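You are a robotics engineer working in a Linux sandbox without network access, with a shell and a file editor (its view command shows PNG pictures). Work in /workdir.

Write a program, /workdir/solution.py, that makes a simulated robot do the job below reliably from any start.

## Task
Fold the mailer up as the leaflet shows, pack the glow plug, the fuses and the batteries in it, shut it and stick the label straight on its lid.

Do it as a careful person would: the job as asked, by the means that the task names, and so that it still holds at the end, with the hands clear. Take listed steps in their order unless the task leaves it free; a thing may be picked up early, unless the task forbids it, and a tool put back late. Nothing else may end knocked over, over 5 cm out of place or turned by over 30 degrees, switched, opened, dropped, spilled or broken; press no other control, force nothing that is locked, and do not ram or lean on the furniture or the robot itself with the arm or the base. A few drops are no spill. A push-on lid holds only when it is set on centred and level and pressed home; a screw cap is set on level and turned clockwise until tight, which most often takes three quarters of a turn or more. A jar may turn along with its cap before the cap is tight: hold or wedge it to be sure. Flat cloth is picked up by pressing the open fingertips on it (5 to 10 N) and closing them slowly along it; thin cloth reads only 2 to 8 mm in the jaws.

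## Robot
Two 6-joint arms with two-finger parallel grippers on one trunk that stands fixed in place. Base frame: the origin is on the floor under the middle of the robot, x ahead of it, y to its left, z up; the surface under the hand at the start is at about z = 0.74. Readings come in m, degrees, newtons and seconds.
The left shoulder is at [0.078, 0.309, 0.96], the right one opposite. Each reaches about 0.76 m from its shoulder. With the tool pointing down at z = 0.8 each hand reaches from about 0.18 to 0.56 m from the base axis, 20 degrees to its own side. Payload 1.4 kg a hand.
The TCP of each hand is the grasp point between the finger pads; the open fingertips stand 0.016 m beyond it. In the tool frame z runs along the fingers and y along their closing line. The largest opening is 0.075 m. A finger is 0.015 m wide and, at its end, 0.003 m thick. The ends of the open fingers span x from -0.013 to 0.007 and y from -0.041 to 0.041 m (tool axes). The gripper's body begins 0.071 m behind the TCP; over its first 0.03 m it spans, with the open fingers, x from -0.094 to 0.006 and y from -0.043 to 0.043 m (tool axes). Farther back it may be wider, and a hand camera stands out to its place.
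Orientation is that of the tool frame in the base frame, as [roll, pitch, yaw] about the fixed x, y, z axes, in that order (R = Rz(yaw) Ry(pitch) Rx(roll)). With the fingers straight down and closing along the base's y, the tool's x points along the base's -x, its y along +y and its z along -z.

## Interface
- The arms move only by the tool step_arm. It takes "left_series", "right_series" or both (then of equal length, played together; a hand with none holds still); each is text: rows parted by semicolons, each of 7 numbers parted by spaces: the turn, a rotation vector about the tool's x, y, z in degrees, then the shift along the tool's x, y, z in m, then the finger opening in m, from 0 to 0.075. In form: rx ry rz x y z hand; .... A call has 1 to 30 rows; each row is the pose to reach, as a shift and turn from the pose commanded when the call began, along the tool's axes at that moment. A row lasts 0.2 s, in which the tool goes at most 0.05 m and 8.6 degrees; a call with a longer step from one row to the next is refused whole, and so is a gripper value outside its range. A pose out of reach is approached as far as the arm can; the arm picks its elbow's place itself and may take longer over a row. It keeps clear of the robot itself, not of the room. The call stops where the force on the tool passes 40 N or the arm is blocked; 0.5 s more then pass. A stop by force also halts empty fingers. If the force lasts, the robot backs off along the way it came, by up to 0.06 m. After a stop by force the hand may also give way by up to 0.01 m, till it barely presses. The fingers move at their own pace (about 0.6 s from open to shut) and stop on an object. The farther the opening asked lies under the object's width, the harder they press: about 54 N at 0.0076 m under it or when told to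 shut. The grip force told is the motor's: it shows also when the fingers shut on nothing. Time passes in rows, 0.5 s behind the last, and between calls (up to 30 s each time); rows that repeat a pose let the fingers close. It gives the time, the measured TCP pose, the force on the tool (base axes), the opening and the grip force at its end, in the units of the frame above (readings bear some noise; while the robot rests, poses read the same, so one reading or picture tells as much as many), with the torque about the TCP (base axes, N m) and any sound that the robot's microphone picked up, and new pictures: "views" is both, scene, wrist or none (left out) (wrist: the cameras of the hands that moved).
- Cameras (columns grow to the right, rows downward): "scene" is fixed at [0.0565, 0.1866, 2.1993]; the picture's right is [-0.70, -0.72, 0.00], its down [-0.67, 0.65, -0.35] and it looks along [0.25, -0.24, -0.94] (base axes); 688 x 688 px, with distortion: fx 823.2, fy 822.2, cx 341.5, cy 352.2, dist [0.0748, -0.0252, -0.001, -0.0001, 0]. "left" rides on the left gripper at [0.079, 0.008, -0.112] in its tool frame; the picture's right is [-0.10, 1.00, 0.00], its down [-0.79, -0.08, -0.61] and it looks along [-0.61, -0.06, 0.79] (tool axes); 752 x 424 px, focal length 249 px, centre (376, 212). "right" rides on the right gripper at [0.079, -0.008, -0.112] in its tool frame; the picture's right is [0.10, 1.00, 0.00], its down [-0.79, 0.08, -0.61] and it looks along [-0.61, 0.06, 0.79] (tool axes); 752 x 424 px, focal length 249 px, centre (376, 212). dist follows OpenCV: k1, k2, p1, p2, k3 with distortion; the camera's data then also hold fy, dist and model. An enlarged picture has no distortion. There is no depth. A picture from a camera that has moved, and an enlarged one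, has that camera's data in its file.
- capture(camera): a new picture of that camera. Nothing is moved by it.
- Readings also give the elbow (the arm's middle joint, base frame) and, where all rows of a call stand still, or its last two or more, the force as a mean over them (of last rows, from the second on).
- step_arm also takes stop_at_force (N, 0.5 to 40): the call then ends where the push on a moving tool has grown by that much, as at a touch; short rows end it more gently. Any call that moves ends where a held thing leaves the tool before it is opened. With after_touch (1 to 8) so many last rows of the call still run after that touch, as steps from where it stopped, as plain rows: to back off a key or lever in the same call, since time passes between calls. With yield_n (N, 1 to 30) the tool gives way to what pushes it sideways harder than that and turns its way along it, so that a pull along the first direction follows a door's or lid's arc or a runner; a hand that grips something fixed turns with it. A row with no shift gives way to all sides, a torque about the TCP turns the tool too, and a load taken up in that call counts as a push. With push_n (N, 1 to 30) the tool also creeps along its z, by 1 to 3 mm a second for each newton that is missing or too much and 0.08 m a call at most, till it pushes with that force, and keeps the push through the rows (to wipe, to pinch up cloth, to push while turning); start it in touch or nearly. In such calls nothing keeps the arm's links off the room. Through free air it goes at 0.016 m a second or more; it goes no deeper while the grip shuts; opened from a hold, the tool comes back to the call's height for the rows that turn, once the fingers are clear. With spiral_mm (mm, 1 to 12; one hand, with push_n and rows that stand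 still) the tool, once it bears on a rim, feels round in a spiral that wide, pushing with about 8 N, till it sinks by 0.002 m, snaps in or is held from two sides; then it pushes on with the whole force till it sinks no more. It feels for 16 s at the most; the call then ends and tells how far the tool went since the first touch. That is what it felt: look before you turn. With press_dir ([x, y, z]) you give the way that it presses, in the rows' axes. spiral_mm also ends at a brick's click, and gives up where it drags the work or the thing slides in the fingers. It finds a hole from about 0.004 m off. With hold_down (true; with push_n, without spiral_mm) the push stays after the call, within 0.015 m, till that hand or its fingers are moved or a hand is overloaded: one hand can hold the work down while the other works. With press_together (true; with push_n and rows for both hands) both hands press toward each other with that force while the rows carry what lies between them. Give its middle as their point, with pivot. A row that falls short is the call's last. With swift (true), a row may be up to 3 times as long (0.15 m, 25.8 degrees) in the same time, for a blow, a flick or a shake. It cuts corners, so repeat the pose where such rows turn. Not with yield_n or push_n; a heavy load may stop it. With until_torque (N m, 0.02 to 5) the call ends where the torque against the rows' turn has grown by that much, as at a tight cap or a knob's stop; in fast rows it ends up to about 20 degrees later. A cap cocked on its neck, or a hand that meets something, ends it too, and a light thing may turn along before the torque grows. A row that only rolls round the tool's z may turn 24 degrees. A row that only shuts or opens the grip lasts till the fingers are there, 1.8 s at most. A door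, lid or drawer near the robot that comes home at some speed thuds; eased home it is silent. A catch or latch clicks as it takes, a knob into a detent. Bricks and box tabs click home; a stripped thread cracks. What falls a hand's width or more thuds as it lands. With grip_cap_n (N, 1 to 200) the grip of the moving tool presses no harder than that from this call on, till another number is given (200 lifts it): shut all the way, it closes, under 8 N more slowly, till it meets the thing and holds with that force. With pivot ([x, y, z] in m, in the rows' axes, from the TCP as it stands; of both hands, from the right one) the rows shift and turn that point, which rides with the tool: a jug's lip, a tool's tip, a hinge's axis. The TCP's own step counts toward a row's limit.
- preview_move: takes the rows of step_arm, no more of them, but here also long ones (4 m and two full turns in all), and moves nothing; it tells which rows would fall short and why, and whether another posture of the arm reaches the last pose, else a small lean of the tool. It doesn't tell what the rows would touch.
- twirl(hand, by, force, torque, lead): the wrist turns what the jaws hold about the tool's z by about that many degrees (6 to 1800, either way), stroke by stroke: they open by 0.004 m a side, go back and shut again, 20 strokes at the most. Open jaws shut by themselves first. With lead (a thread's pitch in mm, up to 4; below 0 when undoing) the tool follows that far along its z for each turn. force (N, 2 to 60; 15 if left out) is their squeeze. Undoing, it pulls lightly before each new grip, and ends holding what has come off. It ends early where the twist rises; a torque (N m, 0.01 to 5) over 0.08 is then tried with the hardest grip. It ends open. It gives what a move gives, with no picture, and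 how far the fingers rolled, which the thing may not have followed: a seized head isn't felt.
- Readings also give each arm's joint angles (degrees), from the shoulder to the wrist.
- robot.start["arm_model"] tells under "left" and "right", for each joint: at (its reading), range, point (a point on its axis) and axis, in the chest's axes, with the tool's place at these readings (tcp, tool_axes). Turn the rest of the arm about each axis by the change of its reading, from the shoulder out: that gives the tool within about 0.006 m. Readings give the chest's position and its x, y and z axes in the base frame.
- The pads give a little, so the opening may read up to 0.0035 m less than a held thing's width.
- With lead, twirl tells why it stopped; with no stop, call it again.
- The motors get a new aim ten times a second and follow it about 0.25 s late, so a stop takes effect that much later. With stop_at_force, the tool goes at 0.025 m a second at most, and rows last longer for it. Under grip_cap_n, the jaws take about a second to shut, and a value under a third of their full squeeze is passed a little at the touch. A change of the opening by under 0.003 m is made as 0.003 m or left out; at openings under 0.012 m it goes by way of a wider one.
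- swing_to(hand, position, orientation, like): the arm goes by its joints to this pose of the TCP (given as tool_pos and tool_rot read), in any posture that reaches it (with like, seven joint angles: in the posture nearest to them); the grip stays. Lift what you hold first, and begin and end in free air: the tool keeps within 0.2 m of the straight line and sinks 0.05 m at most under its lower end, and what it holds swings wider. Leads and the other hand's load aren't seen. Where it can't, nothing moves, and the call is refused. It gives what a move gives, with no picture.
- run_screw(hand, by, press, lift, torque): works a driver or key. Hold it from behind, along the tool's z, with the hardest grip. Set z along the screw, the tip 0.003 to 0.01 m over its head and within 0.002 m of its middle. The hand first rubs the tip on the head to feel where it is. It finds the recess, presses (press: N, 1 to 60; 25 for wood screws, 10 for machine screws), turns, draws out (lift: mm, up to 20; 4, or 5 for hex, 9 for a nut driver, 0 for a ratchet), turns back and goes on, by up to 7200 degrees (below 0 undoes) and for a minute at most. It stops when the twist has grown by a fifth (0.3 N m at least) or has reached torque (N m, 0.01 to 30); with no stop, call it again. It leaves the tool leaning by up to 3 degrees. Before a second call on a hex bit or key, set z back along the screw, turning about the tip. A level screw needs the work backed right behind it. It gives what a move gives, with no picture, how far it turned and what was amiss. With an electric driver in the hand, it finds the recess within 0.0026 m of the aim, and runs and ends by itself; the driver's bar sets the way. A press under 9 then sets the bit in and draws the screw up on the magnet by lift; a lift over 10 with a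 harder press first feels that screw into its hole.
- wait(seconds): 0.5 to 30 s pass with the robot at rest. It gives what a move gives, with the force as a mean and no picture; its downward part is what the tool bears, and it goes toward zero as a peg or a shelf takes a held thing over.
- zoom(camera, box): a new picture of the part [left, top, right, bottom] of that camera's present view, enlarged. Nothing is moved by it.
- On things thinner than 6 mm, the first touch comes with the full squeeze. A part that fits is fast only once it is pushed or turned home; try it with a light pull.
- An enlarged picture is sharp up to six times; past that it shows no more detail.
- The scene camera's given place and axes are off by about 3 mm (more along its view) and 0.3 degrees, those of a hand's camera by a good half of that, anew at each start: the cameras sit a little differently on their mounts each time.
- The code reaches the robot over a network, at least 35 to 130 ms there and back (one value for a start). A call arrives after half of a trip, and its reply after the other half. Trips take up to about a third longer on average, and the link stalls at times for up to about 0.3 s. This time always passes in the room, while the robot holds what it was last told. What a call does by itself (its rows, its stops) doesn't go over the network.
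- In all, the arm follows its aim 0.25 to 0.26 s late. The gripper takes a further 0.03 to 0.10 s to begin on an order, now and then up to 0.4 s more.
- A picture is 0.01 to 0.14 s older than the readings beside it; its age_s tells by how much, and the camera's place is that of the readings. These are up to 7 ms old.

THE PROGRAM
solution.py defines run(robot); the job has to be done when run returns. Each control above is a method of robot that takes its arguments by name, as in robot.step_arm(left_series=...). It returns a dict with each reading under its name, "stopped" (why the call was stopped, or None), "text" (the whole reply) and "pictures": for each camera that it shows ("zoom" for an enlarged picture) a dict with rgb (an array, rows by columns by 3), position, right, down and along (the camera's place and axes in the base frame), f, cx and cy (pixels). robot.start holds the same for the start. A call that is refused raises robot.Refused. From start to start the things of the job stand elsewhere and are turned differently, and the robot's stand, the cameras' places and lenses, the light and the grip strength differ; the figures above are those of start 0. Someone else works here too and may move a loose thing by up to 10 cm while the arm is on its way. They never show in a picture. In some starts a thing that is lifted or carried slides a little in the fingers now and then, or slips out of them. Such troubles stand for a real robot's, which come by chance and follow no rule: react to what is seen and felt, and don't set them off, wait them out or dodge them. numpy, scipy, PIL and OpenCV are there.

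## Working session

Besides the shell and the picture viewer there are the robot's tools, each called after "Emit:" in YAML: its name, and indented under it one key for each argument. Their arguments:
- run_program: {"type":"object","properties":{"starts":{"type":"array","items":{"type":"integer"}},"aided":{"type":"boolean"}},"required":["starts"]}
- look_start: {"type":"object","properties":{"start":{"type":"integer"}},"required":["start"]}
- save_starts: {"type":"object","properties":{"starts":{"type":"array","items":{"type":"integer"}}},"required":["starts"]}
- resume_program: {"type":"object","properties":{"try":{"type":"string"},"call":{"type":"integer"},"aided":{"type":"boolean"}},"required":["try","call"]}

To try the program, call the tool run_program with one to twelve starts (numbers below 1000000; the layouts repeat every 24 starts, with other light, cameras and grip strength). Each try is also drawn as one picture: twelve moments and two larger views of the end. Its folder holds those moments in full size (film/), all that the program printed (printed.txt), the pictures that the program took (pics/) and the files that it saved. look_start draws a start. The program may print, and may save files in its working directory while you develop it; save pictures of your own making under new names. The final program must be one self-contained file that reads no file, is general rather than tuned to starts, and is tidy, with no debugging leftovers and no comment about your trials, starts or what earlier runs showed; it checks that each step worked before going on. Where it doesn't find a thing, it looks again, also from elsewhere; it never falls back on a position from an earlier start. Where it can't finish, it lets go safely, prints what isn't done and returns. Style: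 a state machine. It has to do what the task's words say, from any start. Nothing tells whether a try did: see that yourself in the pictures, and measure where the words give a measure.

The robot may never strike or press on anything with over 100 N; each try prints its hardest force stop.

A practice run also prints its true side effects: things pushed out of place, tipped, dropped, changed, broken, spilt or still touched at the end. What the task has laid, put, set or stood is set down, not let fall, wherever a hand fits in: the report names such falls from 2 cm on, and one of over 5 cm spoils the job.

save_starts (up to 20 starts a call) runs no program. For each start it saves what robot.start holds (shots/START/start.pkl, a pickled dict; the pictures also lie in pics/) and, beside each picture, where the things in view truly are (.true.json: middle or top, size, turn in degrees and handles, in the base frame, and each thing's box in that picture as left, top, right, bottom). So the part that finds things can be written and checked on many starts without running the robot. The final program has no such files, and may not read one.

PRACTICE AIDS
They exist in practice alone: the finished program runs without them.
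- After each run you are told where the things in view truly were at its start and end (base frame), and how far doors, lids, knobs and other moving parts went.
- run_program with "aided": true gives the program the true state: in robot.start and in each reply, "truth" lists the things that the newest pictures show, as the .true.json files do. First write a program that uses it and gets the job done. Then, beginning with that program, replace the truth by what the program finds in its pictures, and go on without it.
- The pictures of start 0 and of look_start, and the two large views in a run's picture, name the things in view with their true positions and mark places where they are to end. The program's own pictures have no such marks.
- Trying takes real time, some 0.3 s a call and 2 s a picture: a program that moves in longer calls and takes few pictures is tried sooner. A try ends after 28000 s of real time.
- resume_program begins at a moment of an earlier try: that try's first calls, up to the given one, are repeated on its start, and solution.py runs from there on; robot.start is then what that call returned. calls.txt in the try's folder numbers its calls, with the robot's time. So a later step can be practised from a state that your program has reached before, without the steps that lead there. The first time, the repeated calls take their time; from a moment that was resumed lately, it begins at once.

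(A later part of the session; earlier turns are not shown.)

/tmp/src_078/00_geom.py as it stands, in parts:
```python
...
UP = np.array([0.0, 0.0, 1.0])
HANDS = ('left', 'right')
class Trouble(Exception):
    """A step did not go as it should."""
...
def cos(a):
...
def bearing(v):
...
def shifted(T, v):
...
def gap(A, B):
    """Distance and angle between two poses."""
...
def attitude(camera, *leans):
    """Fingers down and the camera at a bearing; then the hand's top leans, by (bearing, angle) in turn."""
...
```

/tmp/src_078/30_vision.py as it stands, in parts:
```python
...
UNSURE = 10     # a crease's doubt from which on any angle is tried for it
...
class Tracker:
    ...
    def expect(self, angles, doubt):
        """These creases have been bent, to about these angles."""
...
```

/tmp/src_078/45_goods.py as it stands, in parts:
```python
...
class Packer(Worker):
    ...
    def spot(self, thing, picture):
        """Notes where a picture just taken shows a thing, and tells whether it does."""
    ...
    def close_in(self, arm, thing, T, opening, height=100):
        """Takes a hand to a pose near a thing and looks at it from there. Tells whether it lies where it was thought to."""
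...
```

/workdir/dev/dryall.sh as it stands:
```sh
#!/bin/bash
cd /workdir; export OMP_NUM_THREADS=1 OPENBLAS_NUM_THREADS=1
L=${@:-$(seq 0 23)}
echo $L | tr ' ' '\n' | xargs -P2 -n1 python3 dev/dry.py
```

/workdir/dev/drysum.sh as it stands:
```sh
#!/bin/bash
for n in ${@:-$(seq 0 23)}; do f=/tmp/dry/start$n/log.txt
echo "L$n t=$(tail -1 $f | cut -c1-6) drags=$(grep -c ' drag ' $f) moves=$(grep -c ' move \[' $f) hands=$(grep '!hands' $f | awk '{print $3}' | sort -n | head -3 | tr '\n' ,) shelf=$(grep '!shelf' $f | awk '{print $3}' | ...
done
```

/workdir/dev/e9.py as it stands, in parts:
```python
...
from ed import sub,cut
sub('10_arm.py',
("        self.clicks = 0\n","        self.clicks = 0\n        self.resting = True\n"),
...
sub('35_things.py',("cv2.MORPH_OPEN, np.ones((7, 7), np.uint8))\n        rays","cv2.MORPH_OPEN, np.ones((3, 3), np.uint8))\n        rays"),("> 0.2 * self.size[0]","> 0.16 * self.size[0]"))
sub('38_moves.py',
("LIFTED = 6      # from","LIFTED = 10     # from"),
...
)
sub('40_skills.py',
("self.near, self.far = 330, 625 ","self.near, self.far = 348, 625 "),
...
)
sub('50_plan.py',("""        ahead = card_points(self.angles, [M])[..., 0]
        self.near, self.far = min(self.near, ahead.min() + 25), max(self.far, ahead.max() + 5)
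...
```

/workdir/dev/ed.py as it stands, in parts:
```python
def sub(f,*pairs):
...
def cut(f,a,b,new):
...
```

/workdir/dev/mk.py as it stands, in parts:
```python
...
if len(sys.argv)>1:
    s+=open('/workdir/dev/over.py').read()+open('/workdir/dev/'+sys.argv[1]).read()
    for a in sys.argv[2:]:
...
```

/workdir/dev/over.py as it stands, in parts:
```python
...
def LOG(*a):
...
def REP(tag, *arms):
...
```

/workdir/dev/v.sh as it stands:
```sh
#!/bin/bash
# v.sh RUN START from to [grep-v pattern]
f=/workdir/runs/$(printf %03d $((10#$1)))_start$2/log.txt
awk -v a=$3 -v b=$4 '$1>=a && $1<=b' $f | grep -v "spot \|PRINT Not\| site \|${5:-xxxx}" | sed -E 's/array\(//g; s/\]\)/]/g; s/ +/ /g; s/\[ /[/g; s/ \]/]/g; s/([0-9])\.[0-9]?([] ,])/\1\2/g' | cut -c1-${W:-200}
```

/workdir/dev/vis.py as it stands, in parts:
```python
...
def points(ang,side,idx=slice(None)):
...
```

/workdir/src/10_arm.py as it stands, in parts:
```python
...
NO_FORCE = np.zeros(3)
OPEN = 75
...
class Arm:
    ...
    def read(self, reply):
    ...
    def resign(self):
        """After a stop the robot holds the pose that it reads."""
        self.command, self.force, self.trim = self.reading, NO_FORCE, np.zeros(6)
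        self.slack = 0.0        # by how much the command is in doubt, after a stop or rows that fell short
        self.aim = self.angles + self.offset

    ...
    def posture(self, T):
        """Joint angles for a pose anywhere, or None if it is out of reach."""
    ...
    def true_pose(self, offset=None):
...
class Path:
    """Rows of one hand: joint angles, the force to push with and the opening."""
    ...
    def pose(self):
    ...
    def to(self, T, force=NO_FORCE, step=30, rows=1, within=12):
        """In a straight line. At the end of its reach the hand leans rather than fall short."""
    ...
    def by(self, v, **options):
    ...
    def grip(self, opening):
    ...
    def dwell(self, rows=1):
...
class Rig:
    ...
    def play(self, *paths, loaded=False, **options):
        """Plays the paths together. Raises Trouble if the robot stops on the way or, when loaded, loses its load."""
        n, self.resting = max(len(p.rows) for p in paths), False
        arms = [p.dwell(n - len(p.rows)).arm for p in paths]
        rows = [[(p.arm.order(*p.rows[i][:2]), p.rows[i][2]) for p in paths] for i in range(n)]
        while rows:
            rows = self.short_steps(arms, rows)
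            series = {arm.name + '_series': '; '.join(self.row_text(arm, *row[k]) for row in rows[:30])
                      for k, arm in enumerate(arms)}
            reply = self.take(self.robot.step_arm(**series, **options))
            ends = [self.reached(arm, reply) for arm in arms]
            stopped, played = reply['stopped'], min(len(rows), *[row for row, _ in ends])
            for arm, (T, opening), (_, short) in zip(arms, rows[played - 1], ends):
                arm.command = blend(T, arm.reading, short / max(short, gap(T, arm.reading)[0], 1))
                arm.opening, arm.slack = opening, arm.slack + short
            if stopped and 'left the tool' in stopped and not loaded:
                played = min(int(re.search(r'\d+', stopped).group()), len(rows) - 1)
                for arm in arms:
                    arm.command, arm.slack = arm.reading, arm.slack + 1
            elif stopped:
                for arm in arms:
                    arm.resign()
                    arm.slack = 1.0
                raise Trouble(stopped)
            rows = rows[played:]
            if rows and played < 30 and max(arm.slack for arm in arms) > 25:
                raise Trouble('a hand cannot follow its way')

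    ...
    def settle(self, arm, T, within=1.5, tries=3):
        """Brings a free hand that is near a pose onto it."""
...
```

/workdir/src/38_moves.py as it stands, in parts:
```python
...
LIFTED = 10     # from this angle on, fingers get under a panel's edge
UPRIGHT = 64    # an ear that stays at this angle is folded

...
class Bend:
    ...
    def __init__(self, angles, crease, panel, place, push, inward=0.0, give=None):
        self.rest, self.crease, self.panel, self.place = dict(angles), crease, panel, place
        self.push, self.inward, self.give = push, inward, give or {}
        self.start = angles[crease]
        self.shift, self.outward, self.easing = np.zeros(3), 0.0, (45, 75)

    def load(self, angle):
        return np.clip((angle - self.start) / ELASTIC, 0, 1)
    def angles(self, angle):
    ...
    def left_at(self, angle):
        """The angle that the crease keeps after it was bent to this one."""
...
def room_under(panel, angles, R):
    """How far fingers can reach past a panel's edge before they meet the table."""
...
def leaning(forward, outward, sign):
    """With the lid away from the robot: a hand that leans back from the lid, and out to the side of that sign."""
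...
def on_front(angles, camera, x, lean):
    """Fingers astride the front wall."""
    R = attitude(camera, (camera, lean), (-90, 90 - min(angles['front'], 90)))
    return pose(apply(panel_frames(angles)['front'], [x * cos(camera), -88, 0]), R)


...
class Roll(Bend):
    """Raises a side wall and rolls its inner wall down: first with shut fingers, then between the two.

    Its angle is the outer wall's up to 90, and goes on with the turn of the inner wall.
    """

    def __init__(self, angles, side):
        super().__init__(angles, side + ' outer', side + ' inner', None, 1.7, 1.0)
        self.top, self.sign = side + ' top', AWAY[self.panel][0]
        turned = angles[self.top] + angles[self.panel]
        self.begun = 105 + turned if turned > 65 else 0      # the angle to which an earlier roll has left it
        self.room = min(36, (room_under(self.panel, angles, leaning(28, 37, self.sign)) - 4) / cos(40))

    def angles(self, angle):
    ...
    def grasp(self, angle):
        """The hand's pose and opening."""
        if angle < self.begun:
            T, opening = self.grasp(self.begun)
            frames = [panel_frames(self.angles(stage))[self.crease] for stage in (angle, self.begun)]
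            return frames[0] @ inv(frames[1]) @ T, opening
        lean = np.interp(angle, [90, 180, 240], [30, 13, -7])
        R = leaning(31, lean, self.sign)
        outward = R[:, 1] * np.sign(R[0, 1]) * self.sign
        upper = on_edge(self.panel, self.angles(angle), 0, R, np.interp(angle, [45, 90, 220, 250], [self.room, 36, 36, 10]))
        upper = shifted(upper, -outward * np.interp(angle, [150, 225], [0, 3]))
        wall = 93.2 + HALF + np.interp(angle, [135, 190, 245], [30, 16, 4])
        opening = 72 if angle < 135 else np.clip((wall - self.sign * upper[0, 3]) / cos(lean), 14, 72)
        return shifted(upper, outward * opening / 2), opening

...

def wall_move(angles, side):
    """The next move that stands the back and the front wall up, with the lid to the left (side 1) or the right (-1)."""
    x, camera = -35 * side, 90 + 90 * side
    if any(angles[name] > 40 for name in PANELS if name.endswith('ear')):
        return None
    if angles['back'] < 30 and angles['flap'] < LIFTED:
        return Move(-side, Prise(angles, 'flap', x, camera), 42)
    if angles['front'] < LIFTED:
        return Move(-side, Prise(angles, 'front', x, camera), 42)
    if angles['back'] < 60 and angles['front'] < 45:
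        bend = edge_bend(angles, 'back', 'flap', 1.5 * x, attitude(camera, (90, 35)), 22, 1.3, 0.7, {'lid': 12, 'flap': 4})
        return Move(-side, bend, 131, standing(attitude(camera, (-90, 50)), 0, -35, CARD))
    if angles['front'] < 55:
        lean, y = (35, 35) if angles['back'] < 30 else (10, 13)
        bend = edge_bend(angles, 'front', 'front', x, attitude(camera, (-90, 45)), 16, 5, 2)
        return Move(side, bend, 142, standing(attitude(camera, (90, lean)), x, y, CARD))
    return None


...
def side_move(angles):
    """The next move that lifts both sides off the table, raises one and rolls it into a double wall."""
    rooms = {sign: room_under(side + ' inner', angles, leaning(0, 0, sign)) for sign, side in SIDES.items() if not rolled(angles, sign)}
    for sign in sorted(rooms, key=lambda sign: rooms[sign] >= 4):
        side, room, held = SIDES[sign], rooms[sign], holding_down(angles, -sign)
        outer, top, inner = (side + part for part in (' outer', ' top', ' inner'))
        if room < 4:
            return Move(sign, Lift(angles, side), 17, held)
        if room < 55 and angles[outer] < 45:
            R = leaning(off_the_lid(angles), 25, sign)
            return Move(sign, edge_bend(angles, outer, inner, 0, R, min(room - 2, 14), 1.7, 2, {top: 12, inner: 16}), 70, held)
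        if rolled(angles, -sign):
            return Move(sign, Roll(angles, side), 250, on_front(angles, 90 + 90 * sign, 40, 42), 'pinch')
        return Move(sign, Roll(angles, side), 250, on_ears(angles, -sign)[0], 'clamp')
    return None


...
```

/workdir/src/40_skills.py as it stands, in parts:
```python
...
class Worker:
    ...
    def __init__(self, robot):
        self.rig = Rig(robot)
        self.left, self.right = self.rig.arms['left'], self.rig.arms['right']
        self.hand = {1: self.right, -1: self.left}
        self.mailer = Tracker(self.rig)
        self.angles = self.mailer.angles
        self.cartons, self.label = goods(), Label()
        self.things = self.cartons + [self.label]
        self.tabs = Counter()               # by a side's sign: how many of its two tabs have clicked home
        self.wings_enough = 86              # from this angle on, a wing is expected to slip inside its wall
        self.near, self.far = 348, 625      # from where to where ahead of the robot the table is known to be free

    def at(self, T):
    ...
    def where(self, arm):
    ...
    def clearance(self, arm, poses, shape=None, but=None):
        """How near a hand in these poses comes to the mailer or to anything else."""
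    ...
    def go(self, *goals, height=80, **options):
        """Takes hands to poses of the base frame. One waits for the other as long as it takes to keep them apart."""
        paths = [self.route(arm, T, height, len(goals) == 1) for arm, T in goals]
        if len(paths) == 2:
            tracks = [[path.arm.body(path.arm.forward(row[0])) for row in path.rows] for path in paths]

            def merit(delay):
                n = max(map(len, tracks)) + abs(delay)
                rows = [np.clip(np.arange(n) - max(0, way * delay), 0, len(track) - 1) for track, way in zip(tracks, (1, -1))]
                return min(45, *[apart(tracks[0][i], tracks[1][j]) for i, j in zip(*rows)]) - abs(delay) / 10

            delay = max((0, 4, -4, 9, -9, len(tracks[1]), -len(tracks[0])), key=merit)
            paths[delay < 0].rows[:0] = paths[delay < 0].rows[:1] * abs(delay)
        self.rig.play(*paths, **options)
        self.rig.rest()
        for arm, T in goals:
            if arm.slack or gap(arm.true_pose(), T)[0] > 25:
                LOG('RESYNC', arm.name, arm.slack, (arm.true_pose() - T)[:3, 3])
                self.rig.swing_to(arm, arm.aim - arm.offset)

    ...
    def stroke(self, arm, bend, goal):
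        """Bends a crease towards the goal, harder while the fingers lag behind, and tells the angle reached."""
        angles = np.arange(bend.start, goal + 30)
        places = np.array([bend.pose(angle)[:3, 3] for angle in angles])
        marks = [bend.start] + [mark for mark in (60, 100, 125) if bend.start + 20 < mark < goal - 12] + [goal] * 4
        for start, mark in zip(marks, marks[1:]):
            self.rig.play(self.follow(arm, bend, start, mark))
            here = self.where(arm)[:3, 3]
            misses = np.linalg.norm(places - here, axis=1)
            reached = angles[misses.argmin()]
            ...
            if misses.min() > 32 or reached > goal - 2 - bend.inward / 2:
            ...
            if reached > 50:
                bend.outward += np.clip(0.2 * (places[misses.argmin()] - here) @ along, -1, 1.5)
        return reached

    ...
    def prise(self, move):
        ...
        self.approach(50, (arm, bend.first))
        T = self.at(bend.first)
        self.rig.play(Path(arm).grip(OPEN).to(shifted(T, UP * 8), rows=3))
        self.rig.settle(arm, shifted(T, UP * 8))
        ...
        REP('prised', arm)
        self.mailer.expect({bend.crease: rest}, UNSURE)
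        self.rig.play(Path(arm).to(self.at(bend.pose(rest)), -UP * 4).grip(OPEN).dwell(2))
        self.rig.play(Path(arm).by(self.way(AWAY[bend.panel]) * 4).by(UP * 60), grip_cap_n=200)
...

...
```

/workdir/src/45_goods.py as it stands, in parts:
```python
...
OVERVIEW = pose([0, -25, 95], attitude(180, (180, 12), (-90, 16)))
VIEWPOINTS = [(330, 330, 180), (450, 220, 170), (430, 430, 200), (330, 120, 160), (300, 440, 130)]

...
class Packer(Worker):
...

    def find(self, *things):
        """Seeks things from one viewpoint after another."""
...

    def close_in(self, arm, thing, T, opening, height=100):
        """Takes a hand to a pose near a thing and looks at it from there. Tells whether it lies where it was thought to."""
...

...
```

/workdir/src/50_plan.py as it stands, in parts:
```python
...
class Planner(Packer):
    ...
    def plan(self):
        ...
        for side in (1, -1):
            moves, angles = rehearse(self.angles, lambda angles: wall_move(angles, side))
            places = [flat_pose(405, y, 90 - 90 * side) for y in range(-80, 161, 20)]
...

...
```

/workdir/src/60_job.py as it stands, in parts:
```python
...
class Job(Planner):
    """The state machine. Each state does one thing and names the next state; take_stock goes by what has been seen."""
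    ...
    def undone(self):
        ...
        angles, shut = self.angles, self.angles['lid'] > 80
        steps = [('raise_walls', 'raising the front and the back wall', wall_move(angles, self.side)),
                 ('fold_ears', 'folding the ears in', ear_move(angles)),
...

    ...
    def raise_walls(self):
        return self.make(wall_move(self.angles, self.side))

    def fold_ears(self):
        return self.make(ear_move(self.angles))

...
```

```bash
cd /workdir && cat dev/ed.py | head -20; cp -r src /tmp/src_080; cat > /tmp/e3.py <<'EOF'
import sys;sys.path.insert(0,'/workdir/dev');from ed import *
sub('10_arm.py',
("""            elif stopped:
                for arm in arms:
                    arm.resign()""","""            elif stopped:
                for arm in self.arms.values():
                    arm.resign()"""),
('"""After a stop the robot holds the pose that it reads."""','"""After a stop of either arm, the robot holds the pose that it reads."""'))
sub('38_moves.py',
("""        self.shift, self.outward, self.easing = np.zeros(3), 0.0, (45, 75)
""","""        self.shift, self.outward, self.easing = np.zeros(3), 0.0, (45, 75)
        self.marks = (60, 100, 125)     # the angles at which the hand checks that it keeps its way
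"""),
("""    R = attitude(camera, (camera, lean), (-90, 90 - min(angles['front'], 90)))""","""    R = attitude(camera, (camera, lean), (-90, np.clip(90 - angles['front'], 0, 24)))"""),
("""def wall_move(angles, side):
    \"\"\"The next move that stands the back and the front wall up, with the lid to the left (side 1) or the right (-1).\"\"\"""",
"""def wall_move(angles, side, enough):
    \"\"\"The next move that stands the back wall up, and the front wall to this angle, with the lid to the left (side 1) or the right (-1).\"\"\""""),
("""    if angles['front'] < 55:""","""    if angles['front'] < enough:"""),
("""attitude(camera, (-90, 45)), 16, 5, 2)
""","""attitude(camera, (-90, 45)), 16, 5.5, 2)
        bend.marks = (60, 85, 97, 108, 118, 128)
"""),
("""        self.room = min(36, (room_under(self.panel, angles, leaning(28, 37, self.sign)) - 4) / cos(40))
""",""),
("""np.interp(angle, [45, 90, 220, 250], [self.room, 36, 36, 10]))""","""np.interp(angle, [220, 250], [36, 10]))"""),
("""        if room < 55 and angles[outer] < 45:""","""        if room < 68 and angles[outer] < 45:"""),
('"""Raises a side wall and rolls its inner wall down: first with shut fingers, then between the two.','"""Raises a side wall and rolls its inner wall down: first with one finger, then between the two.'),
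("""[mark for mark in (60, 100, 125) if""","""[mark for mark in (60, 100, 125) if""") if 0 else ("UPRIGHT = 64","UPRIGHT = 64"))
sub('40_skills.py',
("gap(arm.true_pose(), T)[0] > 25:\n                LOG('RESYNC'","gap(arm.true_pose(), T)[0] > 12:\n                LOG('RESYNC'"),
("[mark for mark in (60, 100, 125) if bend.start + 20 < mark < goal - 12]","[mark for mark in bend.marks if bend.start + 20 < mark < goal - 12]"),
("@ along, -1, 1.5)","@ along, -1, 2.5)"),
("""        self.wings_enough = 86 ""","""        self.front_enough = 70              # the angle that the front wall has to keep
        self.wings_enough = 86 """))
cut('40_skills.py',"        T = self.at(bend.first)\n","        self.mailer.expect({bend.crease: rest}, UNSURE)\n","""        T, rest = self.at(bend.first), bend.left_at(move.goal)
        self.rig.play(Path(arm).grip(OPEN).to(shifted(T, UP * 8), rows=3))
        self.rig.settle(arm, shifted(T, UP * 8))
        for _ in range(4):
            self.rig.play(Path(arm).to(T, -UP * 2, rows=2).to(T, -UP * 16, rows=3).dwell())
            self.rig.play(Path(arm).grip(OPEN - 13).dwell(3), grip_cap_n=25)
            REP('prise', arm)
            bend.first, bend.width = pose(self.where(arm)[:3, 3], bend.first[:3, :3]), arm.width
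            path = Path(arm).grip(40).dwell(2)
            for angle in np.linspace(bend.start, move.goal, 8)[1:]:
                path.to(self.at(bend.pose(angle)), -UP * 18)
            self.rig.play(path.dwell(2), grip_cap_n=9)
            REP('prised', arm)
            if arm.width > 48:      # the edge has not slipped from the finger
                break
            self.rig.play(Path(arm).by(NO_FORCE, force=-UP * 6).grip(OPEN).dwell(3))
""")
sub('45_goods.py',
("VIEWPOINTS = [(330, 330, 180), (450, 220, 170), (430, 430, 200), (330, 120, 160), (300, 440, 130)]",
"PLACES_TO_SEARCH = [(470, 300), (290, 230), (290, 470), (480, 500), (660, 380), (620, 140)]      # on a hand's own side"))
cut('45_goods.py',"    def find(self","    def close_in(",'''    def viewpoint(self, arm, place):
        """A free pose from which a hand's camera has this place in the middle of its view, or None."""
        home = bearing(arm.points[0] - place)
        for lean, camera in product((0, 15, 30, 45), (0, 50, -50)):
            R = attitude(home + camera, (home, lean))
            T = pose(place - R[:, 2] * 180, R)
            if arm.posture(T) is not None and self.clearance(arm, [T]) > 25:
                return T
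        return None

    def find(self, *things):
        """Seeks things from where the cameras are, then over where they were last seen, then all over the table."""
        for camera in ('scene',) + HANDS if things else ():
            picture = self.rig.picture(camera)
            things = [thing for thing in things if not self.spot(thing, picture)]
            if not things:
                return
        for thing in things:
            arm = self.right if thing is self.label else self.left
            places = [] if thing.T is None else [thing.T[:3, 3]]
            for place in places + [np.array([x, y * arm.side, thing.height]) for x, y in PLACES_TO_SEARCH]:
                if (T := self.viewpoint(arm, place)) is not None:
                    self.go((arm, T), height=120)
                    if any(self.spot(thing, self.rig.picture(camera)) for camera in (arm.name, 'scene')):
                        break
            else:
                raise Trouble('the %s cannot be found' % thing.name)

''')
sub('50_plan.py',("wall_move(angles, side))","wall_move(angles, side, self.front_enough))"))
sub('60_job.py',
("wall_move(angles, self.side)),","wall_move(angles, self.side, self.front_enough)),"),
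("""        return self.make(wall_move(self.angles, self.side))

    def fold_ears(self):
""","""        move = wall_move(self.angles, self.side, self.front_enough)
        if move.bend.crease == 'front' and self.attempts[move.name] > 2:
            self.front_enough = 55
        return self.make(move)

    def fold_ears(self):
        self.front_enough = 45      # handling the mailer lets the wall sag
"""))
EOF
python3 /tmp/e3.py && cat > dev/x10.py <<'EOF'
exec(open('/workdir/dev/x9.py').read()) if 0 else None
EOF
cp dev/x9.py dev/x10.py; cat >> dev/x10.py <<'EOF'
_make=Job.make
def make(self,move):
    _make(self,move);return 'done'
Job.make=make
EOF
sed -i 's/for k, v in make(DEV.robot).__dict__.items() if .arm_model. in robot.start else (): DEV.worker.__dict__.setdefault(k, v)/for k, v in dict(front_enough=70, wings_enough=86).items(): DEV.worker.__dict__.setdefault(k, v)/' dev/over.py; python3 dev/mk.py x10.py 80@83:take_stock413 80@86:take_stock215
```

```text
def sub(f,*pairs):
    s=open('/workdir/src/'+f).read()
    for a,b in pairs:
        assert s.count(a)==1,(f,a,s.count(a));s=s.replace(a,b)
    open('/workdir/src/'+f,'w').write(s)
def cut(f,a,b,new):
    s=open('/workdir/src/'+f).read();i=s.index(a);j=len(s) if b is None else s.index(b,i)
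    open('/workdir/src/'+f,'w').write(s[:i]+new+s[j:])
080_start83 state_83_5565_take_stock413.pkl
080_start86 state_86_2852_take_stock215.pkl
```

Emit:
resume_program:
  try: "080_start83"
  call: 413
  aided: true

```text
start 83: the program ran to its end; ended at 593 s after 26 calls; force stops 0; side effects: none; picture: runs/082_start83/film.png
truly, at the start (base frame, m): mailer middle [0.456, 0.106, 0.741], turned -151.0 degrees; glow plug middle [0.379, 0.293, 0.749], turned 85.0 degrees; mailer inside top [0.458, 0.103, 0.743], turned -151.0 degrees; fuses middle [0.295, 0.378, 0.748], turned 121.0 degrees; batteries middle [0.543, 0.336, 0.748], turned 151.0 degrees; label middle [0.394, -0.347, 0.815], turned -105.0 degrees; mailer right inner wall middle [0.293, 0.016, 0.741], turned to 0.0 degrees (shut 90.0, open 0.0); mailer right wall top middle [0.321, 0.032, 0.741], turned to 0.0 degrees (shut 90.0, open 0.0); mailer right outer wall middle [0.349, 0.047, 0.741], turned to -0.0 degrees (shut 90.0, open 0.0); mailer right back ear middle [0.396, -0.023, 0.741], turned to 0.0 degrees (shut 90.0, open 0.0); mailer right front ear middle [0.315, 0.125, 0.741], turned to -0.0 degrees (shut 90.0, open 0.0); mailer front wall middle [0.415, 0.181, 0.741], turned to 0.0 degrees (shut 90.0, open 0.0); mailer right lid wing middle [0.448, -0.093, 0.741], turned to 0.0 degrees (shut 90.0, open 0.0); mailer back wall middle [0.498, 0.031, 0.741], turned to -0.0 degrees (shut 90.0, open 0.0); mailer left front ear middle [0.516, 0.235, 0.741], turned to -0.0 degrees (shut 90.0, open 0.0); mailer lid middle [0.538, -0.042, 0.741], turned to -0.0 degrees (shut 90.0, open 0.0)
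truly, at the end (base frame, m): mailer middle [0.428, 0.123, 0.741], turned -4.0 degrees; glow plug middle [0.427, 0.525, 0.749], turned 86.0 degrees; mailer inside top [0.428, 0.127, 0.743], turned -4.0 degrees; fuses middle [0.33, 0.503, 0.748], turned 122.0 degrees; batteries middle [0.548, 0.43, 0.748], turned 152.0 degrees; label middle [0.394, -0.347, 0.815], turned -105.0 degrees; mailer lid middle [0.434, 0.212, 0.85], turned to 1.2 degrees (shut 90.0, open 0.0); mailer back wall middle [0.432, 0.188, 0.769], turned to 72.6 degrees (shut 90.0, open 0.0); mailer left lid wing middle [0.331, 0.219, 0.85], turned to 0.1 degrees (shut 90.0, open 0.0); mailer front wall middle [0.423, 0.063, 0.77], turned to 82.1 degrees (shut 90.0, open 0.0); mailer left back ear middle [0.318, 0.196, 0.768], turned to 0.0 degrees (shut 90.0, open 0.0); mailer tuck flap middle [0.435, 0.226, 0.928], turned to 19.8 degrees (shut 90.0, open 0.0); mailer left front ear middle [0.309, 0.071, 0.769], turned to -0.4 degrees (shut 90.0, open 0.0); mailer left outer wall middle [0.306, 0.132, 0.742], turned to 0.0 degrees (shut 90.0, open 0.0); mailer right lid wing middle [0.537, 0.205, 0.851], turned to 0.1 degrees (shut 90.0, open 0.0); mailer left wall top middle [0.273, 0.134, 0.742], turned to -0.1 degrees (shut 90.0, open 0.0)
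truly, parts that move: mailer right inner wall turns from 90 (shut) to 0 (open) degrees: 0 at the start, 0 to 0 on the way, 0 at the end; mailer right wall top turns from 90 (shut) to 0 (open) degrees: 0 at the start, 0 to 0 on the way, 0 at the end; mailer right outer wall turns from 90 (shut) to 0 (open) degrees: -0 at the start, -0 to 0.1 on the way, 0.1 at the end; mailer right back ear turns from 90 (shut) to 0 (open) degrees: 0 at the start, 0 to 0 on the way, -0 at the end; mailer right front ear turns from 90 (shut) to 0 (open) degrees: -0 at the start, -13.1 to -0 on the way, -13.1 at the end; mailer front wall turns from 90 (shut) to 0 (open) degrees: 0 at the start, 0 to 141.1 on the way, 82.1 at the end; mailer right lid wing turns from 90 (shut) to 0 (open) degrees: 0 at the start, 0 to 0.1 on the way, 0.1 at the end; mailer back wall turns from 90 (shut) to 0 (open) degrees: -0 at the start, -0 to 72.6 on the way, 72.6 at the end
```

```bash
cd /workdir && W=150 dev/v.sh 82 83 568 600 hands; python3 dev/mk.py x9.py; dev/dryall.sh 13 11 2>&1 | tail -3; dev/drysum.sh 13 11
```

```text
568 hold l [-35 11 2] aim [-35 13 3] F [1 5 21] | fr=19 ba=73 @428,123,-4 t0
570 touch front [-0 3 3] F [-3 -2 2]
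572 stroke 62/60 off 0 push 5 out 0 r [-35 -80 36] aim [-35 -81 35] F [-1 -6 -3] | fr=55 ba=73 @428,123,-4 t0
573 stroke 80/85 off 1 push 5 out -0 r [-35 -68 40] aim [-35 -63 41] F [-2 -8 0] | fr=73 ba=73 @428,123,-4 t0
574 stroke 97/97 off 2 push 6 out -0 r [-35 -55 43] aim [-35 -55 41] F [-3 -7 2] | fr=92 ba=73 @428,123,-4 t0
575 stroke 109/108 off 3 push 6 out -0 r [-37 -46 38] aim [-35 -47 39] F [-4 -6 4] | fr=105 ba=73 @428,123,-4 t0
576 stroke 117/118 off 4 push 6 out -0 r [-37 -42 34] aim [-35 -40 37] F [-3 -7 2] | fr=114 ba=73 @428,123,-4 t0
577 stroke 127/128 off 4 push 6 out 0 r [-37 -36 31] aim [-35 -33 33] F [-3 -7 3] | fr=128 ba=73 @428,123,-4 t0
578 stroke 135/142 off 3 push 6 out 1 r [-37 -31 28] aim [-35 -26 26] F [-5 -11 9] | fr=137 ba=73 RF=-3 LF=-3 @428,123,-4 t0
579 stroke 136/142 off 4 push 7 out 1 r [-37 -31 27] aim [-35 -26 26] F [-3 -11 8] | fr=138 ba=73 RF=-7 LF=-7 @428,123,-4 t0
580 stroke 137/142 off 4 push 8 out 2 r [-37 -31 27] aim [-35 -26 26] F [-3 -11 9] | fr=139 ba=73 RF=-9 LF=-9 @428,123,-4 t0
580 stroke 137/142 off 3 push 9 out 2 r [-37 -30 27] aim [-35 -26 26] F [-5 -12 9] | fr=140 ba=73 RF=-11 LF=-11 @428,123,-4 t0
584 dwell r [-37 -30 27] aim [-35 -26 26] F [-5 -12 8] | fr=141 ba=73 RF=-13 LF=-13 @428,123,-4 t0
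590 see39 lr ok 428/71 d1,1,0 fr=81(82) fl=16(20)
590 -- raise_walls > done | fr=81(82) @411,140,-1 @428,123,-4 t0 c439
L13 t=755.4  drags=3 moves=10 hands=20,21, shelf= 
L11 t=717.8  drags=3 moves=7 hands=16,16,19, shelf= 
```

```bash
cd /workdir && sed -i 's/return Move(side, bend, 142,/return Move(side, bend, 139,/' src/38_moves.py && python3 dev/mk.py x9.py
```

```text
(no output)
```

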